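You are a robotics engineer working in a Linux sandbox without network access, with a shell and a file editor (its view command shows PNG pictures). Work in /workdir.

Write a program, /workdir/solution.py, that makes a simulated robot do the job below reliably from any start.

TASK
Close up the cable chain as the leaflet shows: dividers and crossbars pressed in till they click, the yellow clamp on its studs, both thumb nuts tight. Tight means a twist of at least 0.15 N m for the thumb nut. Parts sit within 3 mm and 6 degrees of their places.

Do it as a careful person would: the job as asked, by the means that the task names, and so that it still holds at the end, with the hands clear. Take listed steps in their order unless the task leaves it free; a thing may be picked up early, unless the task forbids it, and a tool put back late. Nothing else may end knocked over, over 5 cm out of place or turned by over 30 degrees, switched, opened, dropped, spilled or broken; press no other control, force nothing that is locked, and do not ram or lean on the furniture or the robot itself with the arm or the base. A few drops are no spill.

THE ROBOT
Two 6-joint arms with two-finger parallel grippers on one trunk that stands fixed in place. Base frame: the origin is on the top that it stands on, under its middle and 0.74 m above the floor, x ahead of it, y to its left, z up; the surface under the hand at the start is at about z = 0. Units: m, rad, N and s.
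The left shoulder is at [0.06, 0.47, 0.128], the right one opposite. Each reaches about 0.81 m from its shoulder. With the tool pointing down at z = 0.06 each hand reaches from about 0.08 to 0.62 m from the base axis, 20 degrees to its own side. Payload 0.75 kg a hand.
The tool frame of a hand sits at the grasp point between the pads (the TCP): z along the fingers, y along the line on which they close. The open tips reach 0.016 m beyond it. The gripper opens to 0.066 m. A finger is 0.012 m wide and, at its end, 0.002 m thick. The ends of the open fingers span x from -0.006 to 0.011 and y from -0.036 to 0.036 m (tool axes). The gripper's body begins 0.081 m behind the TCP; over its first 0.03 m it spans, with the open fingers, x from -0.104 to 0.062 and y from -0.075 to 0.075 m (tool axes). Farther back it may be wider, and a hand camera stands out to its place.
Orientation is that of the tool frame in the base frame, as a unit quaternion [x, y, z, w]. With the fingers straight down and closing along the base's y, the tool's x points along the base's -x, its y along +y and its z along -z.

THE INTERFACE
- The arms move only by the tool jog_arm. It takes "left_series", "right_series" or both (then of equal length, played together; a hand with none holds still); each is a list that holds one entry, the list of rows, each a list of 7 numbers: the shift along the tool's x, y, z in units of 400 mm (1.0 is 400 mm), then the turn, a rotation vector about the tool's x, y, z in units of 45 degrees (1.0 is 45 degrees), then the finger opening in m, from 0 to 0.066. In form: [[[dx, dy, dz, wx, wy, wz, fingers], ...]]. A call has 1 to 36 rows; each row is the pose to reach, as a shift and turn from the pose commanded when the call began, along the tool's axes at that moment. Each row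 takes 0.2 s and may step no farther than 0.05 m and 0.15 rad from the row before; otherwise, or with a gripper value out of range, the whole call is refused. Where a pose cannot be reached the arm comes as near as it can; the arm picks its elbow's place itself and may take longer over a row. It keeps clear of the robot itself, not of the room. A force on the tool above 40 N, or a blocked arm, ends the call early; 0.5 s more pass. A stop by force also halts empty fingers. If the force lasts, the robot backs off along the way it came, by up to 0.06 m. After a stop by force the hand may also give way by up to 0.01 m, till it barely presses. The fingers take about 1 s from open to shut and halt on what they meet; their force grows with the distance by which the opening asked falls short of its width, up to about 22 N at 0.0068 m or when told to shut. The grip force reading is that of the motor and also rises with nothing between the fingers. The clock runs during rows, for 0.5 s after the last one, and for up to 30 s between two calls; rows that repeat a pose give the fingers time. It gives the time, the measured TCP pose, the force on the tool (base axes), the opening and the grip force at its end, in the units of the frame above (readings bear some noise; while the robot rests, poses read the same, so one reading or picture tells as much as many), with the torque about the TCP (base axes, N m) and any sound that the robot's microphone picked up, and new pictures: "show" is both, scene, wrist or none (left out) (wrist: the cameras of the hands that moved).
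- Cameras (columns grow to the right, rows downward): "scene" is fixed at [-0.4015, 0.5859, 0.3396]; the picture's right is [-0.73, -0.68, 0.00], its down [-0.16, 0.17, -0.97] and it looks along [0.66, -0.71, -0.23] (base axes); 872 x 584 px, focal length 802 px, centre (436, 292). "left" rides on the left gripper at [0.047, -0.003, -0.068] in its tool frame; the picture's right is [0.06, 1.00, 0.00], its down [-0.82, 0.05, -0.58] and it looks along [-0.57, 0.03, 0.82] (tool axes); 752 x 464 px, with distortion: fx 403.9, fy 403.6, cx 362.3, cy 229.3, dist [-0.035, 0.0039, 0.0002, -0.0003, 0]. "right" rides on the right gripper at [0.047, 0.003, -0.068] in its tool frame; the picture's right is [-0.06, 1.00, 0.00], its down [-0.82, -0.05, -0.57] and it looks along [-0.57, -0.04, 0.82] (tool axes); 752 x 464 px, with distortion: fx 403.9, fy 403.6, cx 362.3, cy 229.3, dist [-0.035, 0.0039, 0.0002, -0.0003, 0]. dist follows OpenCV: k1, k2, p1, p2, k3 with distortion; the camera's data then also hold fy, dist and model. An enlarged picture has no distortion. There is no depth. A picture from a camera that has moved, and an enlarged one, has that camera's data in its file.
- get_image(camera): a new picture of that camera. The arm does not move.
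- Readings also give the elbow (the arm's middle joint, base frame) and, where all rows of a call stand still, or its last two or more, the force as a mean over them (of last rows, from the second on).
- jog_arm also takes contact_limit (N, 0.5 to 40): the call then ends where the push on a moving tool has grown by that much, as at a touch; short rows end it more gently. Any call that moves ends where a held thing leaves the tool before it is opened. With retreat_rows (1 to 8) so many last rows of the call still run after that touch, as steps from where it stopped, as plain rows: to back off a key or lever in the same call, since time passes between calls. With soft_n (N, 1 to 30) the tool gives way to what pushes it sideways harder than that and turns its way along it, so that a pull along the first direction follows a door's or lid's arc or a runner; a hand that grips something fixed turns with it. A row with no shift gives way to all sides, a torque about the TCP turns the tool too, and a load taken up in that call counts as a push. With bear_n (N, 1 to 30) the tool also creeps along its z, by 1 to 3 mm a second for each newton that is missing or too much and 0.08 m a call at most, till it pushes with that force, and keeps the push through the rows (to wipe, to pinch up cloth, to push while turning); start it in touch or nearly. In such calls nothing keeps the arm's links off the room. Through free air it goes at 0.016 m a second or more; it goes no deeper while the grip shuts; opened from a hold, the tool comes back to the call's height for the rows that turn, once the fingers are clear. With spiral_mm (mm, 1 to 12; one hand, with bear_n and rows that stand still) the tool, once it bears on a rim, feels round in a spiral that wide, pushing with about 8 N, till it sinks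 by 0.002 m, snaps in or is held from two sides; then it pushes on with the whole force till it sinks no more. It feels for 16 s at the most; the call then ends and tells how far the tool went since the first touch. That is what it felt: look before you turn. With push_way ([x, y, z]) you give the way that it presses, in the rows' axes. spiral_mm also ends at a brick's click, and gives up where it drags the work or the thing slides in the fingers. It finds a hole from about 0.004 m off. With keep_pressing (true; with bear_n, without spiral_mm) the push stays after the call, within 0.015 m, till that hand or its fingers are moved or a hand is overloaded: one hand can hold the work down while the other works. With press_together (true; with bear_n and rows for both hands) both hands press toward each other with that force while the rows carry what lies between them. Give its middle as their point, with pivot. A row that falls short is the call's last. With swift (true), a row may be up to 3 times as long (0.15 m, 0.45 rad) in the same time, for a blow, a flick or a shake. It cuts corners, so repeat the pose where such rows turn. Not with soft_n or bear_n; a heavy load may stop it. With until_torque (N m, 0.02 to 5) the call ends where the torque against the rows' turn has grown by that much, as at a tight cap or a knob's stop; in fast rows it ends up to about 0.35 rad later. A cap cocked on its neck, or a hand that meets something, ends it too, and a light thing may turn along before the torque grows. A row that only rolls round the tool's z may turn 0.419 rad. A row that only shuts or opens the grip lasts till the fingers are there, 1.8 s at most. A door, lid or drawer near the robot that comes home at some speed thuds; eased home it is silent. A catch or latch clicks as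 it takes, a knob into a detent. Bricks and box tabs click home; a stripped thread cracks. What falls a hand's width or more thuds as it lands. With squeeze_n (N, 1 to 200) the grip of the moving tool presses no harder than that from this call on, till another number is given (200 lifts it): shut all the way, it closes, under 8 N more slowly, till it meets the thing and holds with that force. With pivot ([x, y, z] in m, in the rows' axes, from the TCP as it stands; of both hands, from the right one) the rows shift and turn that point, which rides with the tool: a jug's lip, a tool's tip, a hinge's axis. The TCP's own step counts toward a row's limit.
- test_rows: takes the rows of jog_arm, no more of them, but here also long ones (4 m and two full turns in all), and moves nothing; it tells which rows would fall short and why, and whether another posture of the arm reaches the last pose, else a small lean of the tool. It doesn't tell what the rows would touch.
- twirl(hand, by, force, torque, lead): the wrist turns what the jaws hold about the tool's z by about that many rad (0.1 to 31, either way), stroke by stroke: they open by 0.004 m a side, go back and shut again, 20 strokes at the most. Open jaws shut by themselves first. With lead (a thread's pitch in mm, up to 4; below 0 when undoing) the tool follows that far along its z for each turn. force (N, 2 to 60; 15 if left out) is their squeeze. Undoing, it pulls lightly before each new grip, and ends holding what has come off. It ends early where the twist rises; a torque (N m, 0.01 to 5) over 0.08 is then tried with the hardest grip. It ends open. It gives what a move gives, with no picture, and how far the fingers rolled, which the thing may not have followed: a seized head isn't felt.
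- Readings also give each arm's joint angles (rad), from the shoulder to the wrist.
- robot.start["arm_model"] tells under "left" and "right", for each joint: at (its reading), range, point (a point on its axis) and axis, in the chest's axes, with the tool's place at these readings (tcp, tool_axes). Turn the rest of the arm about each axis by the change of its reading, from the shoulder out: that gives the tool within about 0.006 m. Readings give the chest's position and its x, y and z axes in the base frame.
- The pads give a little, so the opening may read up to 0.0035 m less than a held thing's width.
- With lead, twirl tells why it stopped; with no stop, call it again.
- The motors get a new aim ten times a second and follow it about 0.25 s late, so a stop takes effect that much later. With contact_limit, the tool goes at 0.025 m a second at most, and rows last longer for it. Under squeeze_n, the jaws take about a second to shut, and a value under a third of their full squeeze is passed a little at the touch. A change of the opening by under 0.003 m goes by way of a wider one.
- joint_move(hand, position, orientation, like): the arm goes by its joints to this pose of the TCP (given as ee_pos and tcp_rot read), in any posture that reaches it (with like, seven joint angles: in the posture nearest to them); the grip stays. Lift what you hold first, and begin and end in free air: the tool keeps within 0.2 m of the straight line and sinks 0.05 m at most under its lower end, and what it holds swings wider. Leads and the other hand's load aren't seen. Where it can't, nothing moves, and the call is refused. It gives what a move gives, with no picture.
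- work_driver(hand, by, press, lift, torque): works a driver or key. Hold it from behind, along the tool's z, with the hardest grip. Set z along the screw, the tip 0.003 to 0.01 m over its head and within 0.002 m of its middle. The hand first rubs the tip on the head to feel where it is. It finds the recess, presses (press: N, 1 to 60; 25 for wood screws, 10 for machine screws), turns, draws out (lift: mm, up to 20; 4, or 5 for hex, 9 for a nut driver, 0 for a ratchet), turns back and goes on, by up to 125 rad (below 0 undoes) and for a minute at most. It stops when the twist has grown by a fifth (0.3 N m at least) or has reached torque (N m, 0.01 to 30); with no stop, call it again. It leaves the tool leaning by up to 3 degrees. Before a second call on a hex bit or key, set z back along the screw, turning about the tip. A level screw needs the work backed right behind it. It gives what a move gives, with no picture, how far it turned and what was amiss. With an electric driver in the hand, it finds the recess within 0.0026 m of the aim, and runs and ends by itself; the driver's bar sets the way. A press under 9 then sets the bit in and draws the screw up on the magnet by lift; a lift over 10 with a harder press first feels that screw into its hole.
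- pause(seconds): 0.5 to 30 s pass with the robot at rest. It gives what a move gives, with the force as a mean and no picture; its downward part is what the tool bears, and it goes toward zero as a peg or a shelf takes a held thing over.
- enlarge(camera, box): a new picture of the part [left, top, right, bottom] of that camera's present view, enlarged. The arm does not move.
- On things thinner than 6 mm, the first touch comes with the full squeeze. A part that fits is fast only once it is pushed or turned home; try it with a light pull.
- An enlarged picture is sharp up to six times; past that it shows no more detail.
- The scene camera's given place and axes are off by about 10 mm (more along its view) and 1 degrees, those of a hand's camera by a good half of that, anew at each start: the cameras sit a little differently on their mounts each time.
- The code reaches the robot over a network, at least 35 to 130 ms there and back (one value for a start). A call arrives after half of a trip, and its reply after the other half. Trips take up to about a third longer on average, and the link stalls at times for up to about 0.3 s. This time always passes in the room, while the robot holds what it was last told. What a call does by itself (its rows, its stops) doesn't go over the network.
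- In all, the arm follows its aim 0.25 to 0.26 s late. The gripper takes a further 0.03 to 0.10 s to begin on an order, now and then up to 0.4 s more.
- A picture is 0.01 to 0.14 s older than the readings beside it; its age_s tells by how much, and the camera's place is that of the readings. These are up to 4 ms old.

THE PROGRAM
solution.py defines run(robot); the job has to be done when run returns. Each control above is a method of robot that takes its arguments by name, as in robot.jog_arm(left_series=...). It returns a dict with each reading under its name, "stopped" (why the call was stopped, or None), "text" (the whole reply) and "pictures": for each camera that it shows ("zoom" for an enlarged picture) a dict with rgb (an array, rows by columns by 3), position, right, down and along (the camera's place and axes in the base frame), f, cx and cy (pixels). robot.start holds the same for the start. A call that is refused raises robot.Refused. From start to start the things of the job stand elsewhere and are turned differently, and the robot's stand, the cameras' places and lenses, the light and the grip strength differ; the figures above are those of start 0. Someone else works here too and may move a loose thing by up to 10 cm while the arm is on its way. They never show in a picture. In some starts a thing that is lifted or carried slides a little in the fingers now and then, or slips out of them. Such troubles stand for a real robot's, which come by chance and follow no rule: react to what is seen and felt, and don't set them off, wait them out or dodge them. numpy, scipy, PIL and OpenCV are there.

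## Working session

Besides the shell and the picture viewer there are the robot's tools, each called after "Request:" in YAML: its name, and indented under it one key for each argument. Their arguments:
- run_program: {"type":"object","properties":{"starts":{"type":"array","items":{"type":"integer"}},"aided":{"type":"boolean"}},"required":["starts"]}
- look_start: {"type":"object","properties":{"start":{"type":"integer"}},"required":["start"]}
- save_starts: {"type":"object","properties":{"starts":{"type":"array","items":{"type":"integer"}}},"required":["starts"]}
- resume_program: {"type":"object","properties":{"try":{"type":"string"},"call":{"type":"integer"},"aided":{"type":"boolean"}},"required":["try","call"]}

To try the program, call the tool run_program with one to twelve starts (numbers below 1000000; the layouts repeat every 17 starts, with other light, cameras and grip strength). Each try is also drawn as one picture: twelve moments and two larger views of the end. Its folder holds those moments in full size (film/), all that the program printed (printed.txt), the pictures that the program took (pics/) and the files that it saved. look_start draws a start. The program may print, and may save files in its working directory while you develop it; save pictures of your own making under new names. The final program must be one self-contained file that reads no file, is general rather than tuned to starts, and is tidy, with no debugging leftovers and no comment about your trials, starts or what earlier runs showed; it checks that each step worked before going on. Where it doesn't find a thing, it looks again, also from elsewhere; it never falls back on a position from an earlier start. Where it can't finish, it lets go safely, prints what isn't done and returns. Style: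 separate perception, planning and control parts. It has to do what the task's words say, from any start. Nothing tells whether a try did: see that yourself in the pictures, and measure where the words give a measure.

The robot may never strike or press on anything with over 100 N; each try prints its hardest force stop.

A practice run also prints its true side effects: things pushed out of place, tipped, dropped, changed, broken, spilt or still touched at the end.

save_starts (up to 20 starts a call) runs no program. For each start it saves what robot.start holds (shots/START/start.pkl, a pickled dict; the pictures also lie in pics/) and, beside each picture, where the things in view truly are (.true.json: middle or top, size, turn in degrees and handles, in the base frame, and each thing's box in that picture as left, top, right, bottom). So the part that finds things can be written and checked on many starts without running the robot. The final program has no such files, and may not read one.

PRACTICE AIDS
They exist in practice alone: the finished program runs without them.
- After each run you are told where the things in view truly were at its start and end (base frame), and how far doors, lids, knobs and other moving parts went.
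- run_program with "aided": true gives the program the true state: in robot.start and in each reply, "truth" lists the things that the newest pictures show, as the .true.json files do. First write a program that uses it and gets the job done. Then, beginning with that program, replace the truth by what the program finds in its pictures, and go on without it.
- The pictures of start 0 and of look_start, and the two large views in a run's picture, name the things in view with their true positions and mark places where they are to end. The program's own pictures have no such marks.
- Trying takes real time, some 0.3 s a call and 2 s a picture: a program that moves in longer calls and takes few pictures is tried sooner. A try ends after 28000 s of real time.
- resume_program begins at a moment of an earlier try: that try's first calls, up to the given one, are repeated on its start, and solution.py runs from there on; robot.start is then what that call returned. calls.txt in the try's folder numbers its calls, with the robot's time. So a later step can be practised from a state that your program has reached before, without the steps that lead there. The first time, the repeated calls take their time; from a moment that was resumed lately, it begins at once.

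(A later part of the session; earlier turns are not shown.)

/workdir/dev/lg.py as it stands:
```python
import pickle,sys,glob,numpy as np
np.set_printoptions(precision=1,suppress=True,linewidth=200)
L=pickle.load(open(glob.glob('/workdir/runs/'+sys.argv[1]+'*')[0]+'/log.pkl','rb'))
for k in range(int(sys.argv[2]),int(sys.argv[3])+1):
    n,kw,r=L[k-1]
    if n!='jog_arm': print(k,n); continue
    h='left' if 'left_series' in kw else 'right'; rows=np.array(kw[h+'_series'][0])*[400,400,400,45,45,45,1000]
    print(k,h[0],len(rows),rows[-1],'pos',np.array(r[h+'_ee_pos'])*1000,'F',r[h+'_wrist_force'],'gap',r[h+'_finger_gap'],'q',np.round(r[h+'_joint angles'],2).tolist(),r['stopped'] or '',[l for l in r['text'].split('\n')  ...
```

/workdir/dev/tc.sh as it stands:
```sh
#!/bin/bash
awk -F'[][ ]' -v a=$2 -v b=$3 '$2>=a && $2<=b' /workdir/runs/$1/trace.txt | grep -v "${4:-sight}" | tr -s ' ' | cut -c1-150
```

Request:
run_program:
  starts: [226,227,228,229,230,231,232,233,235,236,240,241]

```text
start 226: the program ran to its end; ended at 813 s after 550 calls; force stops 0; side effects: none; picture: runs/064_start226/film.png
truly, at the start (base frame, m): hose clamp middle [0.232, -0.249, 0.009], turned 117.0 degrees; hose divider middle [0.255, 0.085, 0.026], turned 0.0 degrees; hose divider middle [0.255, 0.041, 0.026], turned 0.0 degrees; hose divider middle [0.255, -0.003, 0.026], turned 0.0 degrees; hose divider middle [0.255, -0.047, 0.026], turned 0.0 degrees; hose divider middle [0.255, -0.091, 0.026], turned 0.0 degrees; hose divider middle [0.255, -0.135, 0.026], turned 0.0 degrees; crossbar middle [0.217, 0.213, 0.004], turned 27.0 degrees; crossbar middle [0.303, 0.302, 0.012], turned 0.0 degrees; crossbar middle [0.35, 0.302, 0.012], turned 1.0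 degrees; crossbar middle [0.404, 0.306, 0.012], turned 3.0 degrees; crossbar middle [0.484, 0.241, 0.009], turned 1.0 degrees; thumb nut middle [0.116, 0.025, 0.008], turned 146.0 degrees; thumb nut middle [0.097, -0.238, 0.008], turned -167.0 degrees; cable chain leaflet middle [0.614, -0.098, 0.133], turned -96.0 degrees
truly, at the end (base frame, m): hose clamp middle [0.405, -0.24, 0.025], turned -90.0 degrees; hose divider middle [0.422, 0.065, 0.023], turned -90.0 degrees; hose divider middle [0.388, 0.065, 0.023], turned -90.0 degrees; hose divider middle [0.388, -0.175, 0.023], turned -90.0 degrees; hose divider middle [0.422, -0.055, 0.023], turned 89.0 degrees; hose divider middle [0.388, -0.055, 0.023], turned 90.0 degrees; hose divider middle [0.422, -0.175, 0.023], turned -90.0 degrees; crossbar middle [0.405, -0.175, 0.05], turned 90.0 degrees; crossbar middle [0.405, 0.065, 0.05], turned 90.0 degrees; crossbar middle [0.405, -0.055, 0.05], turned 90.0 degrees; crossbar middle [0.405, 0.005, 0.05], turned 90.0 degrees; crossbar middle [0.405, -0.115, 0.05], turned 90.0 degrees; thumb nut middle [0.463, -0.24, 0.042], turned 110.0 degrees; thumb nut middle [0.347, -0.24, 0.042], turned 78.0 degrees
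The cable chain is closed up.
calls 550 pics 85 cpu 78

start 227: the program ran to its end; ended at 890 s after 593 calls; force stops 0; side effects: none; picture: runs/064_start227/film.png
truly, at the start (base frame, m): hose divider middle [0.255, 0.135, 0.026], turned 0.0 degrees; hose divider middle [0.255, 0.091, 0.026], turned 0.0 degrees; hose divider middle [0.255, 0.047, 0.026], turned 0.0 degrees; hose divider middle [0.255, 0.003, 0.026], turned 0.0 degrees; hose divider middle [0.255, -0.041, 0.026], turned 0.0 degrees; crossbar middle [0.166, 0.341, 0.004], turned 33.0 degrees; crossbar middle [0.289, 0.357, 0.012], turned 3.0 degrees; crossbar middle [0.35, 0.352, 0.012], turned 1.0 degrees; crossbar middle [0.402, 0.354, 0.012], turned -2.0 degrees; crossbar middle [0.53, 0.323, 0.004], turned -17.0 degrees; thumb nut middle [0.296, 0.063, 0.008], turned -90.0 degrees; thumb nut middle [0.314, -0.127, 0.008], turned 20.0 degrees; cable chain leaflet middle [0.598, 0.024, 0.133], turned -84.0 degrees
truly, at the end (base frame, m): hose clamp middle [0.405, -0.19, 0.025], turned 89.0 degrees; hose divider middle [0.422, 0.115, 0.023], turned -90.0 degrees; hose divider middle [0.388, 0.115, 0.023], turned 90.0 degrees; hose divider middle [0.388, -0.125, 0.023], turned -90.0 degrees; hose divider middle [0.422, -0.005, 0.023], turned 90.0 degrees; hose divider middle [0.388, -0.005, 0.023], turned 90.0 degrees; hose divider middle [0.422, -0.125, 0.023], turned 91.0 degrees; crossbar middle [0.405, 0.055, 0.05], turned -90.0 degrees; crossbar middle [0.405, -0.125, 0.05], turned -90.0 degrees; crossbar middle [0.405, -0.065, 0.05], turned -90.0 degrees; crossbar middle [0.405, -0.005, 0.05], turned 90.0 degrees; crossbar middle [0.405, 0.115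, 0.05], turned 90.0 degrees; thumb nut middle [0.463, -0.19, 0.042], turned -156.0 degrees; thumb nut middle [0.347, -0.19, 0.042], turned -95.0 degrees
The cable chain is closed up.
calls 593 pics 88 cpu 73

start 228: the program ran to its end; ended at 838 s after 541 calls; force stops 0; side effects: none; picture: runs/064_start228/film.png
truly, at the start (base frame, m): hose clamp middle [0.17, -0.343, 0.009], turned 172.0 degrees; hose divider middle [0.205, 0.085, 0.026], turned 0.0 degrees; hose divider middle [0.205, 0.041, 0.026], turned 0.0 degrees; hose divider middle [0.205, -0.003, 0.026], turned 0.0 degrees; hose divider middle [0.205, -0.047, 0.026], turned 0.0 degrees; hose divider middle [0.205, -0.091, 0.026], turned 0.0 degrees; hose divider middle [0.205, -0.135, 0.026], turned 0.0 degrees; crossbar middle [0.166, 0.252, 0.01], turned -22.0 degrees; crossbar middle [0.3, 0.302, 0.012], turned 1.0 degrees; crossbar middle [0.349, 0.302, 0.012], turned -2.0 degrees; crossbar middle [0.505, 0.307, 0.004], turned -8.0 degrees; thumb nut middle [0.409, -0.367, 0.008], turned -16.0 degrees; thumb nut middle [0.205, -0.22, 0.008], turned 9.0 degrees; cable chain leaflet middle [0.596, -0.077, 0.133], turned -88.0 degrees
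truly, at the end (base frame, m): hose clamp middle [0.355, -0.24, 0.025], turned 91.0 degrees; hose divider middle [0.372, 0.065, 0.023], turned -90.0 degrees; hose divider middle [0.338, 0.065, 0.023], turned 90.0 degrees; hose divider middle [0.338, -0.175, 0.023], turned -90.0 degrees; hose divider middle [0.372, -0.055, 0.023], turned 90.0 degrees; hose divider middle [0.338, -0.055, 0.023], turned -90.0 degrees; hose divider middle [0.372, -0.175, 0.023], turned -90.0 degrees; crossbar middle [0.355, 0.065, 0.05], turned 90.0 degrees; crossbar middle [0.355, -0.175, 0.05], turned -90.0 degrees; crossbar middle [0.355, -0.115, 0.05], turned 90.0 degrees; crossbar middle [0.355, -0.055, 0.05], turned 90.0 degrees; crossbar middle [0.355, 0.005, 0.05], turned -90.0 degrees; thumb nut middle [0.413, -0.24, 0.042], turned -100.0 degrees; thumb nut middle [0.297, -0.24, 0.042], turned -131.0 degrees
right arm stopped in row 8 (right hand): the held thing left the tool; the commanded pose is now the measured one
The cable chain is closed up.
calls 541 pics 90 cpu 74

start 229: the program ran to its end; ended at 798 s after 533 calls; force stops 0; side effects: none; picture: runs/064_start229/film.png
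truly, at the start (base frame, m): hose clamp middle [0.12, -0.181, 0.009], turned 62.0 degrees; hose divider middle [0.255, 0.235, 0.026], turned 0.0 degrees; hose divider middle [0.255, 0.191, 0.026], turned 0.0 degrees; hose divider middle [0.255, 0.147, 0.026], turned 0.0 degrees; hose divider middle [0.255, 0.103, 0.026], turned 0.0 degrees; hose divider middle [0.255, 0.059, 0.026], turned 0.0 degrees; hose divider middle [0.255, 0.015, 0.026], turned 0.0 degrees; crossbar middle [0.152, 0.319, 0.004], turned 23.0 degrees; crossbar middle [0.229, 0.392, 0.009], turned -10.0 degrees; crossbar middle [0.349, 0.454, 0.012], turned 2.0 degrees; crossbar middle [0.518, 0.357, 0.004], turned 0.0 degrees; crossbar middle [0.498, 0.493, 0.004], turned 22.0 degrees; thumb nut middle [0.487, 0.09, 0.008], turned -88.0 degrees; thumb nut middle [0.419, -0.237, 0.008], turned -150.0 degrees; cable chain leaflet middle [0.644, 0.1, 0.133], turned -90.0 degrees
truly, at the end (base frame, m): hose clamp middle [0.405, -0.09, 0.025], turned -89.0 degrees; hose divider middle [0.422, 0.215, 0.023], turned -90.0 degrees; hose divider middle [0.388, 0.215, 0.023], turned 90.0 degrees; hose divider middle [0.388, -0.025, 0.023], turned 90.0 degrees; hose divider middle [0.422, 0.095, 0.023], turned -90.0 degrees; hose divider middle [0.388, 0.095, 0.023], turned 90.0 degrees; hose divider middle [0.422, -0.025, 0.023], turned -90.0 degrees; crossbar middle [0.405, 0.095, 0.05], turned 90.0 degrees; crossbar middle [0.405, 0.215, 0.05], turned -90.0 degrees; crossbar middle [0.405, 0.155, 0.05], turned 90.0 degrees; crossbar middle [0.405, -0.025, 0.05], turned 90.0 degrees; crossbar middle [0.405, 0.035, 0.05], turned -90.0 degrees; thumb nut middle [0.463, -0.09, 0.042], turned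 142.0 degrees; thumb nut middle [0.347, -0.09, 0.042], turned 111.0 degrees
a crossbar is not where it was
The cable chain is closed up.
calls 533 pics 88 cpu 79

start 230: the program ran to its end; ended at 805 s after 568 calls; force stops 0; side effects: none; picture: runs/064_start230/film.png
truly, at the start (base frame, m): hose clamp middle [0.23, -0.188, 0.009], turned -16.0 degrees; hose divider middle [0.255, 0.185, 0.026], turned 0.0 degrees; hose divider middle [0.255, 0.141, 0.026], turned 0.0 degrees; hose divider middle [0.255, 0.097, 0.026], turned 0.0 degrees; hose divider middle [0.255, 0.053, 0.026], turned 0.0 degrees; hose divider middle [0.255, 0.009, 0.026], turned 0.0 degrees; hose divider middle [0.255, -0.035, 0.026], turned 0.0 degrees; crossbar middle [0.15, 0.305, 0.004], turned 15.0 degrees; crossbar middle [0.237, 0.343, 0.01], turned -4.0 degrees; crossbar middle [0.35, 0.402, 0.012], turned 1.0 degrees; crossbar middle [0.39, 0.402, 0.012], turned 1.0 degrees; crossbar middle [0.513, 0.359, 0.004], turned -13.0 degrees; thumb nut middle [0.397, -0.23, 0.008], turned -55.0 degrees; thumb nut middle [0.403, -0.348, 0.008], turned 15.0 degrees; cable chain leaflet middle [0.605, -0.028, 0.133], turned -84.0 degrees
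truly, at the end (base frame, m): hose clamp middle [0.405, -0.141, 0.025], turned 90.0 degrees; hose divider middle [0.422, 0.165, 0.023], turned -90.0 degrees; hose divider middle [0.388, 0.165, 0.023], turned 90.0 degrees; hose divider middle [0.422, 0.045, 0.023], turned 90.0 degrees; hose divider middle [0.388, 0.045, 0.023], turned 90.0 degrees; hose divider middle [0.422, -0.075, 0.023], turned 90.0 degrees; crossbar middle [0.405, 0.045, 0.05], turned 90.0 degrees; crossbar middle [0.405, -0.015, 0.05], turned -90.0 degrees; crossbar middle [0.405, 0.165, 0.05], turned 90.0 degrees; crossbar middle [0.405, 0.105, 0.05], turned 90.0 degrees; crossbar middle [0.405, -0.075, 0.05], turned 90.0 degrees; thumb nut middle [0.347, -0.14, 0.042], turned -126.0 degrees; thumb nut middle [0.463, -0.14, 0.042], turned -67.0 degrees
The cable chain is closed up.
calls 568 pics 86 cpu 69

start 231: the program ran to its end; ended at 776 s after 508 calls; force stops 0; side effects: none; picture: runs/064_start231/film.png
truly, at the start (base frame, m): hose clamp middle [0.215, -0.337, 0.009], turned -164.0 degrees; hose divider middle [0.155, 0.035, 0.026], turned 0.0 degrees; hose divider middle [0.155, -0.009, 0.026], turned 0.0 degrees; hose divider middle [0.155, -0.053, 0.026], turned 0.0 degrees; hose divider middle [0.155, -0.097, 0.026], turned 0.0 degrees; hose divider middle [0.155, -0.141, 0.026], turned 0.0 degrees; hose divider middle [0.155, -0.185, 0.026], turned 0.0 degrees; crossbar middle [0.061, 0.249, 0.004], turned -12.0 degrees; crossbar middle [0.198, 0.258, 0.012], turned 0.0 degrees; crossbar middle [0.257, 0.254, 0.012], turned 2.0 degrees; crossbar middle [0.301, 0.256, 0.012], turned -4.0 degrees; crossbar middle [0.48, 0.222, 0.004],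 turned -4.0 degrees; thumb nut middle [0.38, -0.091, 0.008], turned -8.0 degrees; thumb nut middle [0.335, -0.385, 0.008], turned -176.0 degrees; cable chain leaflet middle [0.541, -0.068, 0.133], turned -91.0 degrees
truly, at the end (base frame, m): hose clamp middle [0.305, -0.29, 0.025], turned -90.0 degrees; hose divider middle [0.322, 0.015, 0.023], turned -90.0 degrees; hose divider middle [0.288, 0.015, 0.023], turned 90.0 degrees; hose divider middle [0.288, -0.225, 0.023], turned -88.0 degrees; hose divider middle [0.322, -0.105, 0.023], turned 90.0 degrees; hose divider middle [0.288, -0.105, 0.023], turned -90.0 degrees; crossbar middle [0.305, -0.045, 0.05], turned 90.0 degrees; crossbar middle [0.305, -0.225, 0.05], turned 90.0 degrees; crossbar middle [0.305, -0.165, 0.05], turned -90.0 degrees; crossbar middle [0.305, -0.105, 0.05], turned 90.0 degrees; crossbar middle [0.305, 0.015, 0.05], turned 90.0 degrees; thumb nut middle [0.363, -0.29, 0.042], turned -101.0 degrees; thumb nut middle [0.247, -0.29, 0.042], turned 83.0 degrees; cable chain leaflet middle [0.541, -0.068, 0.133], turned -91.0 degrees
The cable chain is closed up.
calls 508 pics 87 cpu 79

start 232: the program ran to its end; ended at 781 s after 534 calls; force stops 1, the hardest at 52 N; side effects: none; picture: runs/064_start232/film.png
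truly, at the start (base frame, m): hose clamp middle [0.483, -0.406, 0.009], turned 159.0 degrees; hose divider middle [0.255, 0.085, 0.026], turned 0.0 degrees; hose divider middle [0.255, 0.041, 0.026], turned 0.0 degrees; hose divider middle [0.255, -0.003, 0.026], turned 0.0 degrees; hose divider middle [0.255, -0.047, 0.026], turned 0.0 degrees; hose divider middle [0.255, -0.091, 0.026], turned 0.0 degrees; hose divider middle [0.255, -0.135, 0.026], turned 0.0 degrees; crossbar middle [0.152, 0.291, 0.004], turned -37.0 degrees; crossbar middle [0.298, 0.308, 0.012], turned 0.0 degrees; crossbar middle [0.36, 0.308, 0.012], turned 1.0 degrees; crossbar middle [0.402, 0.308, 0.012], turned -1.0 degrees; crossbar middle [0.55, 0.314, 0.004], turned 7.0 degrees; thumb nut middle [0.331, -0.325, 0.008], turned -158.0 degrees; thumb nut middle [0.33, -0.406, 0.008], turned 131.0 degrees; cable chain leaflet middle [0.635, -0.051, 0.133], turned -88.0 degrees
truly, at the end (base frame, m): hose clamp middle [0.405, -0.24, 0.025], turned 90.0 degrees; hose divider middle [0.422, 0.065, 0.023], turned -89.0 degrees; hose divider middle [0.388, 0.065, 0.023], turned -90.0 degrees; hose divider middle [0.388, -0.175, 0.023], turned -90.0 degrees; hose divider middle [0.422, -0.055, 0.023], turned 90.0 degrees; hose divider middle [0.388, -0.055, 0.023], turned -90.0 degrees; hose divider middle [0.422, -0.175, 0.023], turned -90.0 degrees; crossbar middle [0.405, 0.065, 0.05], turned -90.0 degrees; crossbar middle [0.405, -0.175, 0.05], turned 90.0 degrees; crossbar middle [0.405, -0.115, 0.05], turned -90.0 degrees; crossbar middle [0.405, -0.055, 0.05], turned 90.0 degrees; crossbar middle [0.405, 0.005, 0.05], turned -90.0 degrees; thumb nut middle [0.347, -0.24, 0.042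], turned -97.0 degrees; thumb nut middle [0.463, -0.24, 0.042], turned 51.0 degrees
left arm stopped in row 7 (left hand): the held thing left the tool; the commanded pose is now the measured one
the fingers catch on something beside the nut
The cable chain is closed up.
calls 534 pics 89 cpu 78

start 233: the program ran to its end; ended at 770 s after 521 calls; force stops 0; side effects: none; picture: runs/064_start233/film.png
truly, at the start (base frame, m): hose clamp middle [0.219, -0.393, 0.009], turned 39.0 degrees; hose divider middle [0.155, 0.135, 0.026], turned 0.0 degrees; hose divider middle [0.155, 0.091, 0.026], turned 0.0 degrees; hose divider middle [0.155, 0.047, 0.026], turned 0.0 degrees; hose divider middle [0.155, 0.003, 0.026], turned 0.0 degrees; hose divider middle [0.155, -0.041, 0.026], turned 0.0 degrees; hose divider middle [0.155, -0.085, 0.026], turned 0.0 degrees; crossbar middle [0.042, 0.255, 0.004], turned 2.0 degrees; crossbar middle [0.183, 0.353, 0.012], turned -2.0 degrees; crossbar middle [0.25, 0.355, 0.012], turned 0.0 degrees; crossbar middle [0.302, 0.358, 0.012], turned -1.0 degrees; crossbar middle [0.474, 0.324, 0.004], turned -11.0 degrees; thumb nut middle [0.44, -0.408, 0.008], turned -75.0 degrees; thumb nut middle [0.071, -0.046, 0.008], turned 128.0 degrees; cable chain leaflet middle [0.507, -0.11, 0.133], turned -95.0 degrees
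truly, at the end (base frame, m): hose clamp middle [0.305, -0.191, 0.025], turned 90.0 degrees; hose divider middle [0.322, 0.115, 0.023], turned -90.0 degrees; hose divider middle [0.288, 0.115, 0.023], turned 90.0 degrees; hose divider middle [0.322, -0.005, 0.023], turned 90.0 degrees; hose divider middle [0.288, -0.005, 0.023], turned -90.0 degrees; crossbar middle [0.305, 0.055, 0.05], turned 90.0 degrees; crossbar middle [0.305, 0.115, 0.05], turned -90.0 degrees; crossbar middle [0.305, -0.005, 0.05], turned -90.0 degrees; crossbar middle [0.305, -0.125, 0.05], turned -90.0 degrees; crossbar middle [0.305, -0.065, 0.05], turned 90.0 degrees; thumb nut middle [0.363, -0.19, 0.042], turned 64.0 degrees; cable chain leaflet middle [0.507, -0.11, 0.133], turned -95.0 degrees
The cable chain is closed up.
calls 521 pics 80 cpu 68

start 235: the program ran to its end; ended at 791 s after 503 calls; force stops 0; side effects: none; picture: runs/064_start235/film.png
truly, at the start (base frame, m): hose clamp middle [0.135, -0.265, 0.009], turned -175.0 degrees; hose divider middle [0.255, 0.035, 0.026], turned 0.0 degrees; hose divider middle [0.255, -0.009, 0.026], turned 0.0 degrees; hose divider middle [0.255, -0.053, 0.026], turned 0.0 degrees; hose divider middle [0.255, -0.097, 0.026], turned 0.0 degrees; hose divider middle [0.255, -0.141, 0.026], turned 0.0 degrees; hose divider middle [0.255, -0.185, 0.026], turned 0.0 degrees; crossbar middle [0.218, 0.173, 0.004], turned 27.0 degrees; crossbar middle [0.298, 0.258, 0.012], turned 0.0 degrees; crossbar middle [0.35, 0.252, 0.012], turned 1.0 degrees; crossbar middle [0.402, 0.258, 0.012], turned -1.0 degrees; crossbar middle [0.539, 0.203, 0.004], turned 14.0 degrees; thumb nut middle [0.374, -0.464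, 0.008], turned 135.0 degrees; thumb nut middle [0.178, -0.124, 0.008], turned 106.0 degrees; cable chain leaflet middle [0.634, -0.1, 0.133], turned -84.0 degrees
truly, at the end (base frame, m): hose clamp middle [0.404, -0.29, 0.025], turned 90.0 degrees; hose divider middle [0.388, 0.015, 0.023], turned 90.0 degrees; hose divider middle [0.388, -0.225, 0.023], turned -90.0 degrees; hose divider middle [0.422, -0.105, 0.023], turned 90.0 degrees; hose divider middle [0.388, -0.105, 0.023], turned 90.0 degrees; hose divider middle [0.422, -0.225, 0.023], turned 90.0 degrees; crossbar middle [0.405, -0.225, 0.05], turned 90.0 degrees; crossbar middle [0.405, -0.165, 0.05], turned -90.0 degrees; crossbar middle [0.405, -0.105, 0.05], turned -90.0 degrees; crossbar middle [0.405, 0.015, 0.05], turned -90.0 degrees; crossbar middle [0.405, -0.045, 0.05], turned 90.0 degrees; thumb nut middle [0.347, -0.29, 0.042], turned 173.0 degrees; thumb nut middle [0.463, -0.29, 0.042], turned 87.0 degrees
The cable chain is closed up.
calls 503 pics 85 cpu 77

start 236: the program ran to its end; ended at 865 s after 589 calls; force stops 0; side effects: none; picture: runs/064_start236/film.png
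truly, at the start (base frame, m): hose clamp middle [0.21, -0.258, 0.009], turned -75.0 degrees; hose divider middle [0.255, 0.135, 0.026], turned 0.0 degrees; hose divider middle [0.255, 0.091, 0.026], turned 0.0 degrees; hose divider middle [0.255, 0.047, 0.026], turned 0.0 degrees; hose divider middle [0.255, 0.003, 0.026], turned 0.0 degrees; hose divider middle [0.255, -0.041, 0.026], turned 0.0 degrees; hose divider middle [0.255, -0.085, 0.026], turned 0.0 degrees; crossbar middle [0.244, 0.281, 0.009], turned 10.0 degrees; crossbar middle [0.298, 0.358, 0.012], turned 0.0 degrees; crossbar middle [0.35, 0.352, 0.012], turned 1.0 degrees; crossbar middle [0.402, 0.358, 0.012], turned -1.0 degrees; crossbar middle [0.576, 0.316, 0.004], turned -12.0 degrees; thumb nut middle [0.319, -0.004, 0.008], turned 50.0 degrees; thumb nut middle [0.456, -0.356, 0.008], turned 102.0 degrees; cable chain leaflet middle [0.62, 0.016, 0.133], turned -91.0 degrees
truly, at the end (base frame, m): hose clamp middle [0.405, -0.19, 0.025], turned 91.0 degrees; hose divider middle [0.422, 0.115, 0.023], turned -90.0 degrees; hose divider middle [0.388, 0.115, 0.023], turned 90.0 degrees; hose divider middle [0.388, -0.125, 0.023], turned -90.0 degrees; hose divider middle [0.422, -0.005, 0.023], turned 90.0 degrees; hose divider middle [0.388, -0.005, 0.023], turned -90.0 degrees; hose divider middle [0.422, -0.125, 0.023], turned -90.0 degrees; crossbar middle [0.405, -0.125, 0.05], turned 90.0 degrees; crossbar middle [0.405, -0.065, 0.05], turned -90.0 degrees; crossbar middle [0.405, -0.005, 0.05], turned 90.0 degrees; crossbar middle [0.405, 0.055, 0.05], turned -90.0 degrees; crossbar middle [0.405, 0.115, 0.05], turned 90.0 degrees; thumb nut middle [0.347, -0.19, 0.042],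 turned -65.0 degrees; thumb nut middle [0.463, -0.19, 0.042], turned 48.0 degrees
a crossbar is not where it was
The cable chain is closed up.
calls 589 pics 94 cpu 95

start 240: the program ran to its end; ended at 786 s after 529 calls; force stops 0; side effects: none; picture: runs/064_start240/film.png
truly, at the start (base frame, m): hose clamp middle [0.102, -0.281, 0.009], turned -128.0 degrees; hose divider middle [0.155, 0.085, 0.026], turned 0.0 degrees; hose divider middle [0.155, 0.041, 0.026], turned 0.0 degrees; hose divider middle [0.155, -0.003, 0.026], turned 0.0 degrees; hose divider middle [0.155, -0.047, 0.026], turned 0.0 degrees; hose divider middle [0.155, -0.091, 0.026], turned 0.0 degrees; hose divider middle [0.155, -0.135, 0.026], turned 0.0 degrees; crossbar middle [0.085, 0.262, 0.004], turned 25.0 degrees; crossbar middle [0.198, 0.308, 0.012], turned 0.0 degrees; crossbar middle [0.25, 0.302, 0.012], turned 1.0 degrees; crossbar middle [0.302, 0.308, 0.012], turned -1.0 degrees; crossbar middle [0.424, 0.336, 0.004], turned 1.0 degrees; thumb nut middle [0.308, -0.37, 0.008], turned -35.0 degrees; thumb nut middle [0.213, -0.124, 0.008], turned -129.0 degrees; cable chain leaflet middle [0.526, -0.025, 0.133], turned -88.0 degrees
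truly, at the end (base frame, m): hose clamp middle [0.305, -0.24, 0.025], turned 91.0 degrees; hose divider middle [0.322, 0.065, 0.023], turned -90.0 degrees; hose divider middle [0.288, 0.065, 0.023], turned 90.0 degrees; hose divider middle [0.288, -0.175, 0.023], turned 90.0 degrees; hose divider middle [0.322, -0.055, 0.023], turned 90.0 degrees; hose divider middle [0.288, -0.055, 0.023], turned -90.0 degrees; hose divider middle [0.322, -0.175, 0.023], turned -90.0 degrees; crossbar middle [0.305, 0.065, 0.05], turned 90.0 degrees; crossbar middle [0.305, 0.005, 0.05], turned -90.0 degrees; crossbar middle [0.305, -0.115, 0.05], turned 90.0 degrees; crossbar middle [0.305, -0.175, 0.05], turned -90.0 degrees; crossbar middle [0.305, -0.055, 0.05], turned 90.0 degrees; thumb nut middle [0.363, -0.24, 0.042], turned -131.0 degrees; thumb nut middle [0.247, -0.24, 0.042], turned 114.0 degrees
The cable chain is closed up.
calls 529 pics 86 cpu 72

start 241: the program ran to its end; ended at 847 s after 548 calls; force stops 0; side effects: none; picture: runs/064_start241/film.png
truly, at the start (base frame, m): hose clamp middle [0.388, -0.376, 0.009], turned -56.0 degrees; hose divider middle [0.255, 0.135, 0.026], turned 0.0 degrees; hose divider middle [0.255, 0.091, 0.026], turned 0.0 degrees; hose divider middle [0.255, 0.047, 0.026], turned 0.0 degrees; hose divider middle [0.255, 0.003, 0.026], turned 0.0 degrees; hose divider middle [0.255, -0.041, 0.026], turned 0.0 degrees; hose divider middle [0.255, -0.085, 0.026], turned 0.0 degrees; crossbar middle [0.175, 0.319, 0.004], turned -36.0 degrees; crossbar middle [0.298, 0.358, 0.012], turned 0.0 degrees; crossbar middle [0.34, 0.355, 0.012], turned 2.0 degrees; crossbar middle [0.402, 0.358, 0.012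], turned -1.0 degrees; crossbar middle [0.541, 0.312, 0.004], turned 9.0 degrees; thumb nut middle [0.136, 0.046, 0.008], turned -122.0 degrees; thumb nut middle [0.162, -0.077, 0.008], turned 117.0 degrees; cable chain leaflet middle [0.607, -0.024, 0.133], turned -92.0 degrees
truly, at the end (base frame, m): hose clamp middle [0.405, -0.19, 0.025], turned 90.0 degrees; hose divider middle [0.422, 0.115, 0.023], turned -90.0 degrees; hose divider middle [0.388, 0.115, 0.023], turned 90.0 degrees; hose divider middle [0.388, -0.125, 0.023], turned -90.0 degrees; hose divider middle [0.422, -0.005, 0.023], turned 90.0 degrees; hose divider middle [0.388, -0.005, 0.023], turned -90.0 degrees; hose divider middle [0.422, -0.125, 0.023], turned -90.0 degrees; crossbar middle [0.405, 0.115, 0.05], turned -90.0 degrees; crossbar middle [0.405, -0.125, 0.05], turned 90.0 degrees; crossbar middle [0.405, -0.065, 0.05], turned -90.0 degrees; crossbar middle [0.405, 0.055, 0.05], turned -90.0 degrees; crossbar middle [0.405, -0.005, 0.05], turned 90.0 degrees; thumb nut middle [0.463, -0.19, 0.042], turned 170.0 degrees
The cable chain is closed up.
calls 548 pics 86 cpu 72
```

```bash
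cd /workdir/dev; n=$(grep "catch on" /workdir/runs/064_start232/trace.txt | head -1 | awk -F'[][ ]' '{print $2}'); ./tc.sh 064_start232 $((n-28)) $((n+30)) "sight\|NONE" | head -60; python3 lg.py 064_start232 $((n-7)) $((n)) | cut -c1-210
```

```text
[401 576s p81] roll True j 2.43 twist 0.00 gap 22.6 [ -58.4 -215.2 47.5]
[405 585s p81] roll True j 2.45 twist 0.04 gap 22.3 [ -58.4 -215.1 46.7]
[409 594s p81] roll True j 2.46 twist 0.05 gap 22.3 [ -58.1 -215.2 45.9]
[412 599s p81] move r off [ 0.2 -0.9 -3. ] bias [ 2. -8. 3. -1. -2. 3.]
[415 602s p81] aim 3 calls [-0.4 -0.4 0. ]
[416 603s p81] sink 0.8 0N tips [ -56.1 -216. 41.3] F [-5.3 -3.9 0.9]
[417 604s p81] move r off [ 1.1 0.6 -2.4] bias [ 3. -8. 3. -1. -1. 3.]
[418 605s p81] aim 1 calls [-0.2 -0.1 0. ]
[419 606s p81] sink 0.9 0N tips [ -56.6 -215.6 43. ] F [-2.9 -3.3 1.1]
[421 611s p81] roll True j 2.43 twist 0.05 gap 22.3 [ -58.5 -215.5 42.1]
[425 620s p81] roll True j 2.43 twist 0.09 gap 22.3 [ -58.2 -214.3 41.4]
[427 624s p81] ! stopped in row 8 (right hand): the force on the tool passed its limit at 52 N (the reading None
[428 625s p81] MISHAP the fingers catch on something beside the nut
[428 625s p81] RECOVER
[432 628s p81] move r off [-0.9 -0.1 3.2] bias [ 3. -5. 4. -1. -3. 3.]
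[432 628s p81] ===== thumb nut [ -58. -215. 42.]
[432 628s p81] screw
[433 635s p81] move r off [0.7 1.7 1.9] bias [ 3. -4. 4. -1. -2. 3.]
[434 635s p82] fit thumb nut 0.86 142 at [ -58. -215. 42.8] change [ 0. -0.1 -5.2 0.1 -0. -13.3]
[435 636s p82] move r off [-0.4 1. -0. ] bias [ 3. -3. 3. -1. 0. 3.]
[436 637s p82] aim 1 calls [-0.1 0. 0. ]
[437 638s p82] sink 9.6 0N tips [ -55.2 -216. 46.1] F [-2.3 -1.4 0.7]
[439 643s p82] roll True j 2.44 twist 0.11 gap 22.3 [ -58.2 -215.2 44.1]
[443 650s p82] ! stopped in row 3 (right hand): the torque grew by the amount asked; the commanded pose is None
[444 651s p82] roll False j -1.65 twist -0.02 gap 22.3 [ -58.6 -214.4 44. ]
[449 657s p82] tighten True twist 0.31
[452 660s p82] move r off [-0.8 -0.2 0.1] bias [ 3. -2. 2. -1. 1. 3.]
[452 660s p82] inspect
[453 661s p82] move r off [-1.2 -0.7 -0.2] bias [ 3. -1. -0. -1. 2. 2.]
[454 661s p83] fit thumb nut 0.92 143 at [ -58. -215. 42.] change [-0. 0. -0. -0.3 0.1 -6.7]
[454 661s p83] ===== thumb nut [ 58. -215. 42.]
421 r 16 [  0.1   0.   -0.   -0.1   0.  -90.    0. ] pos [ 344.9 -239.8   58.3] F [-5.6, -6.2, 1.3] gap 0.0223 q [0.67, 0.16, 0.0, 1.95, 0.03, 1.01, 2.43]  []
422 r 1 [ 0.   0.   0.   0.   0.   0.  41.3] pos [ 345.2 -239.1   58.2] F [-0.4, -1.2, 1.3] gap 0.0412 q [0.67, 0.17, 0.0, 1.95, 0.03, 1.01, 2.43]  []
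423 r 12 [ 0.  -0.1 -0.   0.1 -0.  90.2 41.3] pos [ 344.8 -237.5   58.4] F [-2.2, -2.0, 0.6] gap 0.0412 q [0.67, 0.17, 0.0, 1.95, 0.03, 1.01, -2.26]  []
424 r 1 [0. 0. 0. 0. 0. 0. 0.] pos [ 345.1 -238.1   58.1] F [-5.8, -2.6, 1.3] gap 0.0223 q [0.67, 0.17, 0.0, 1.95, 0.03, 1.01, -2.27]  []
425 r 16 [  0.1   0.   -0.   -0.1   0.  -90.    0. ] pos [ 345.1 -238.6   57.6] F [-1.7, -3.7, 1.1] gap 0.0223 q [0.67, 0.17, 0.0, 1.95, 0.03, 1.01, 2.43]  []
426 r 1 [ 0.   0.   0.   0.   0.   0.  41.3] pos [ 345.1 -237.8   57.6] F [-4.6, -4.3, 0.8] gap 0.0412 q [0.67, 0.17, 0.0, 1.95, 0.03, 1.01, 2.44]  []
427 r 12 [ 0.  -0.1 -0.   0.1 -0.  90.8 41.3] pos [ 351.2 -236.2   56.8] F [-18.9, -11.4, 13.9] gap 0.045 q [0.66, 0.18, 0.0, 1.94, 0.03, 0.99, 0.17] stopped in row 8 (right hand): the force on the tool passed 
428 joint_move
```

```bash
cd /workdir/dev; ls src; wc -l src/*.py; grep -n "LOWEST_TIPS" -r src; cat src/i_skill.py
```

```text
a_head.py
b_solid.py
c_models.py
d_vision.py
e_calibration.py
f_find.py
g_bench.py
h_plan.py
i_arm.py
i_skill.py
j_job.py
    89 src/a_head.py
   108 src/b_solid.py
   144 src/c_models.py
   264 src/d_vision.py
    97 src/e_calibration.py
   228 src/f_find.py
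   313 src/g_bench.py
   367 src/h_plan.py
   264 src/i_arm.py
   295 src/i_skill.py
   291 src/j_job.py
  2460 total
src/i_skill.py:13:LOWEST_TIPS = 0.042    # turning any lower, the fingers would meet the chain's end bracket
src/i_skill.py:247:        height = max(height + 1.5 * MM, LOWEST_TIPS + 2.5 * MM)
src/i_skill.py:251:            if np.linalg.norm(miss[:2]) < 2 * MM and LOWEST_TIPS - height < miss[2] < 2.5 * MM:


# ======================================================================================
# Control: what one arm can do
# ======================================================================================

NUDGES = np.array([(0, 0), (0, 0), (0.9, 0), (-0.9, 0), (0, 0.9), (0, -0.9)]) * MM
SLIPS = [np.eye(4), shift(x=0.005), shift(x=-0.005), shift(z=0.005), turn(y=10), turn(y=-10)]
GRIP_SLACK = np.r_[2.5 * MM, 0.8 * MM, 2 * MM, np.radians([1.0, 3.0, 1.0])]
PRESS_FORCES = (6, 10, 14, 19)
TIGHT, TIGHT_ENOUGH = 0.30, 0.22    # N m as read, which includes the friction of the wrist
THREAD_PITCH = 1 * MM
LOWEST_TIPS = 0.042    # turning any lower, the fingers would meet the chain's end bracket


class Worker:
    """An arm with its camera. `load` is the part that it holds, `grip` its pose in the hand."""

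    def __init__(self, arm, bench, planner):
        self.arm, self.eye, self.bench, self.planner = arm, Eye(arm), bench, planner
        self.load, self.grip = None, np.eye(4)

    def travel(self, hand):
        self.arm.move(*self.planner.route(self.arm, hand))

    def rise(self, height, step=0.03):
        self.arm.move(self.planner.drawn_in(self.arm, shift(z=height) @ self.arm.hand), step=step)

    def descend(self, hand):
        """Go down to a pose near by; close to the arm's own foot, from straight above."""
        above = [raised(hand, self.arm.fingertips[2])] if self.arm.folded else []
        self.arm.move(*above, hand, step=0.03)

    def look(self):
        """A new view, which also refreshes the calibration where it shows the station."""
        view = self.eye.shoot()
        self.bench.sight(view, [(self.load.kind.model, view.hand @ self.grip)] if self.load else [])
        return view

    def feels(self, width):
        """Whether the shut fingers have something of about this width between them."""
        return max(width - 4 * MM, 1.2 * MM) < self.arm.gap < width + 2 * MM

    @property
    def holds_load(self):
        return self.load is not None and self.feels(self.load.kind.width(self.grip))

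    def look_at(self, part, hand, opening):
        """See where a part is from above the pose at which the hand is to meet it."""
        self.arm.opening = opening
        back = 0.025 + 0.08 * max(0.0, -hand[2, 0])
        self.travel(self.planner.viewpoint(self.arm, shift(z=0.07) @ hand, back))
        self.bench.find_again(self.look(), part, (24, 12, 5, 3))

    def approach(self, plan):
        """Go and look at a part. Tells whether it lies as the plan took it to."""
        part, before = plan.part, plan.part.placed
        part.failed_holds.append(plan.grasp)
        self.look_at(part, plan.grasp, plan.width + 2 * plan.margin)
        part.failed_holds.pop()
        return part.kind.alike(before, part.placed, 6 * MM, 8)

    def pick(self, plan):
        """Take a part that the hand has approached."""
        arm, part, kind = self.arm, plan.part, plan.part.kind
        span = overlap(part, plan.grasp)
        part.failed_holds.append(plan.grasp)
        self.descend(shift(z=span + 0.012) @ plan.grasp)
        self.bench.find_again(self.look(), part, (14, 6, 3))
        if plan.margin < 4 * MM:
            arm.move(shift(z=span + 4 * MM) @ plan.grasp, step=0.03)
            tips = shift(*FINGERTIP)
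            arm.aim(tips, shift(z=span) @ plan.grasp @ tips, 0.012)
            arm.sink((arm.hand - plan.grasp)[2, 3], 2)
        else:
            arm.move(shift(z=1 * MM) @ plan.grasp, step=0.015)
        if (arm.hand - plan.grasp)[2, 3] > 2 * MM and not arm.folded:
            arm.sink((arm.hand - plan.grasp)[2, 3])
        arm.relax(0.5)
        if apart(arm.hand, plan.grasp)[0] > 6 * MM:
            raise Mishap(f'the fingers do not get around the {kind.name}')
        sideways, _, deep, _, pitch, _ = twist_of(
            inverse(arm.hand) @ part.placed @ plan.turned @ inverse(plan.grip))
        arm.grip(0.0)
        if not self.feels(plan.width):
            raise Mishap(f'missed the {kind.name}')
        self.bench.loose.remove(part)
        self.load, self.grip = part, pose((sideways, 0, deep), (0, pitch, 0)) @ plan.grip
        part.failed_holds, part.stuck = [], False
        self.bench.failed_lifts.append(part.placed[:3, 3])
        if (way := self.planner.way_out(part)).any():
            eased = shift(z=3 * MM) @ arm.hand
            arm.move(eased, shift(*way) @ eased, step=0.012)
        self.rise(0.02, step=0.012)
        if not self.holds_load:
            raise Mishap(f'the {kind.name} slipped out')
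        self.bench.failed_lifts.pop()

    def take_over(self, giver, between, grip):
        """Grip the other hand's load, from a pose given relative to that hand."""
        arm, part, hand = self.arm, giver.load, giver.arm.hand @ between
        arm.opening = WIDE_OPEN
        self.travel(hand @ shift(z=-0.05))
        arm.move(hand, step=0.02)
        arm.move(hand)
        arm.grip(0.0)
        if not self.feels(part.kind.width(grip)):
            raise Mishap(f'missed the {part.kind.name} in the other hand')
        self.load, self.grip, giver.load = part, grip, None

    def back_off(self):
        """Open the fingers and draw them straight back."""
        self.arm.grip(WIDE_OPEN)
        self.arm.move(self.arm.hand @ shift(z=-0.06), step=0.02)

    def check_grip(self):
        """Measure in a new view how the load lies in the fingers."""
        kind, view = self.load.kind, self.look()
        if not self.holds_load:
            raise Mishap(f'lost the {kind.name}')
        slack = np.kron(np.eye(2), np.abs(self.grip[:3, :3].T)) @ GRIP_SLACK
        slack[5] = kind.slack[5] if kind is NUTS else slack[5]
        tips = inverse(self.grip) @ shift(*FINGERTIP)
        fit = self.bench.fit(view, Part(kind, view.hand @ self.grip),
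                             [tips @ slip @ inverse(tips) for slip in SLIPS], (36, 18, 8, 3), slack,
                             least=0.42)
        if fit is None:
            raise Mishap(f'cannot see the {kind.name} in the fingers')
        self.grip = inverse(view.hand) @ fit.placed

    def height_over(self, goal):
        return (self.arm.hand @ self.grip - goal)[2, 3]

    def holding_at(self, goal, height):
        """The hand's pose that holds the load at a height over a goal."""
        return shift(z=height) @ goal @ inverse(self.grip)

    def sinks_in(self, goal):
        """Lower the load gently for as long as it gives way. Tells whether it has gone in."""
        kind, before = self.load.kind, NEVER
        self.arm.sink(self.height_over(goal) - kind.touch + 3 * MM)
        while (height := self.height_over(goal)) < before - 0.8 * MM:
            self.arm.sink(np.clip(height - kind.engaged + 2 * MM, 0, 3 * MM), 3)
            if self.height_over(goal) < kind.engaged:
                return True
            before = height
        return False

    def insert(self, goal):
        """Bring the load over its seat and lower it until it has gone in."""
        arm, kind = self.arm, self.load.kind
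        foot = shift(z=kind.model.low[2])
        self.travel(self.holding_at(goal, kind.touch + 0.025))
        self.check_grip()
        for nudge in NUDGES:
            arm.move(self.holding_at(goal, kind.touch + 5 * MM), step=0.03)
            self.check_grip()
            if self.height_over(goal) < kind.touch + 1 * MM:
                self.rise(kind.touch + 4 * MM - self.height_over(goal))
            arm.aim(self.grip @ foot, shift(*nudge, kind.touch) @ goal @ foot, kind.radius)
            if self.sinks_in(goal):
                return
        raise Mishap(f'the {kind.name} does not go in')

    def withdraw(self, part):
        """Lift the fingers clear of a part."""
        self.rise(max(part.top + 8 * MM - self.arm.fingertips[2], 0.01), step=0.012)

    def release(self):
        """Let go of the load, which is a loose part from then on, and return it."""
        part, self.load = self.load, None
        part.placed = self.arm.hand @ self.grip
        self.bench.loose.append(part)
        self.arm.relax(0.75)
        self.arm.grip(self.planner.release_opening(self.arm.hand, part, part.kind.width(self.grip)))
        self.withdraw(part)
        return part

    def lay_down(self, goal):
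        """Put the load on the rack."""
        if self.load.kind is DIVIDERS and tilt(goal) < 1:
            self.insert(goal)
        else:
            self.travel(self.holding_at(goal, 0.02))
            self.check_grip()
            self.arm.move(self.holding_at(goal, 3 * MM), step=0.02)
        self.arm.sink(self.height_over(goal), 1)
        self.release()

    def put_away(self):
        """Put the load on the best free place of the rack."""
        kind = self.load.kind
        _, goal = self.planner.putting(self.arm, self.grip, kind, self.planner.spots(kind))
        if goal is None:
            raise Mishap(f'there is no place for the {kind.name}')
        self.lay_down(goal)

    def press(self):
        """Press down ever harder until something clicks."""
        for force in PRESS_FORCES:
            if not self.arm.ear.has_clicked:
                self.arm.sink(1 * MM, force)

    def touch(self, hand):
        """Bring the shut fingertips down to a pose, where they meet something."""
        arm, over = self.arm, shift(z=8 * MM) @ hand
        arm.opening = 0.0
        if apart(arm.hand, over)[0] < 0.06 and arm.fingertips[2] > carry(over, FINGERTIP)[2]:
            arm.move(over, step=0.02)
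        else:
            self.travel(over)
        arm.grip(0.0)
        tips = shift(*FINGERTIP)
        arm.aim(tips, hand @ tips, 0.005, tolerance=1.2 * MM)
        arm.sink((arm.hand - hand)[2, 3])

    def press_on(self, hand, part):
        """Press on a part with the shut fingertips at a pose."""
        self.touch(hand)
        if part.kind in CLICKING:
            self.press()
        else:
            self.arm.sink(1 * MM, 4)
        self.withdraw(part)

    def drag(self, hand, way, part):
        """Slide a part some way with the shut fingertips on its top."""
        self.touch(hand)
        self.arm.sink(1 * MM, 2)
        self.arm.slide(way, 3)
        part.placed = way @ part.placed
        self.withdraw(part)

    def inspect(self, part):
        """Step back from a part just worked on, and see where it is."""
        arm = self.arm
        above = raised(shift(z=5 * MM) @ arm.hand, WALL_TOP * MM + 0.02)
        back = 0.035 if part.kind is CROSSBARS and arm.gap < MM else 0.006
        arm.opening = max(arm.opening, 0.04)
        arm.move(self.planner.drawn_in(arm, above),
                 self.planner.viewpoint(arm, shift(z=0.008) @ above, back), step=0.025)
        self.bench.find_again(self.look(), part, (16, 6, 3))

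    def centre(self, start, height):
        """Bring the open fingers back around a nut at a height where they have strayed."""
        arm, tips = self.arm, shift(z=FINGERTIP[2])
        height = max(height + 1.5 * MM, LOWEST_TIPS + 2.5 * MM)
        hand = shift(z=height - (start @ tips)[2, 3]) @ start
        for _ in range(3):
            miss = (arm.hand @ tips - hand @ tips)[:3, 3]
            if np.linalg.norm(miss[:2]) < 2 * MM and LOWEST_TIPS - height < miss[2] < 2.5 * MM:
                return
            if miss[2] < 2 * MM:
                arm.move(shift(z=3.5 * MM) @ hand, step=0.02)
            arm.aim(tips, hand @ tips, 0.003, tolerance=0.7 * MM)
            arm.sink((arm.hand - hand)[2, 3])

    def tighten(self):
        """Turn on in small steps. Tells whether the nut is tight.

        A weak grip slides before the twist is high; then a lower one and some more steps will do.
        """
        arm, twists = self.arm, []
        while len(twists) < 9 or max(twists) > TIGHT_ENOUGH:
            arm.must_play([arm.command + 0.08 * WRIST_ROLL] * 4)
            twists.append(arm.twist)
            if twists[-1] > TIGHT or max(twists[:-3], default=0) > TIGHT_ENOUGH:
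                return True
        return False

    def screw(self, nut, start, stroke):
        """Run a nut down its stud in strokes that begin at the pose `start`, and tighten it."""
        arm, wide = self.arm, NUTS.spans[0] + 2 * RELEASE_MARGINS[0]
        arm.opening = wide
        self.travel(shift(z=0.03) @ start)
        self.bench.find_again(self.look(), nut, (16, 6, 3))
        arm.move(shift(z=8 * MM) @ start, step=0.02)
        turned, stiff = 0.0, False
        while turned < 70:
            self.centre(start, nut.placed[2, 3] - THREAD_PITCH * turned / (2 * np.pi))
            first = arm.joints[5]
            arm.grip(0.0)
            if not self.feels(NUTS.spans[0]):
                raise Mishap('the nut is not between the fingers')
            tight = stiff and self.tighten()
            stiff = not stiff and not arm.roll(stroke, pace=0.3, until_torque=0.15)
            if tight:
                arm.relax()
            arm.grip(wide)
            if tight:
                return self.withdraw(nut)
            turned += max(arm.joints[5] - first, 1.0)
            if not arm.roll(first - arm.joints[5]):
                raise Mishap('the fingers catch on something beside the nut')
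        raise Mishap('the nut does not get tight')
```

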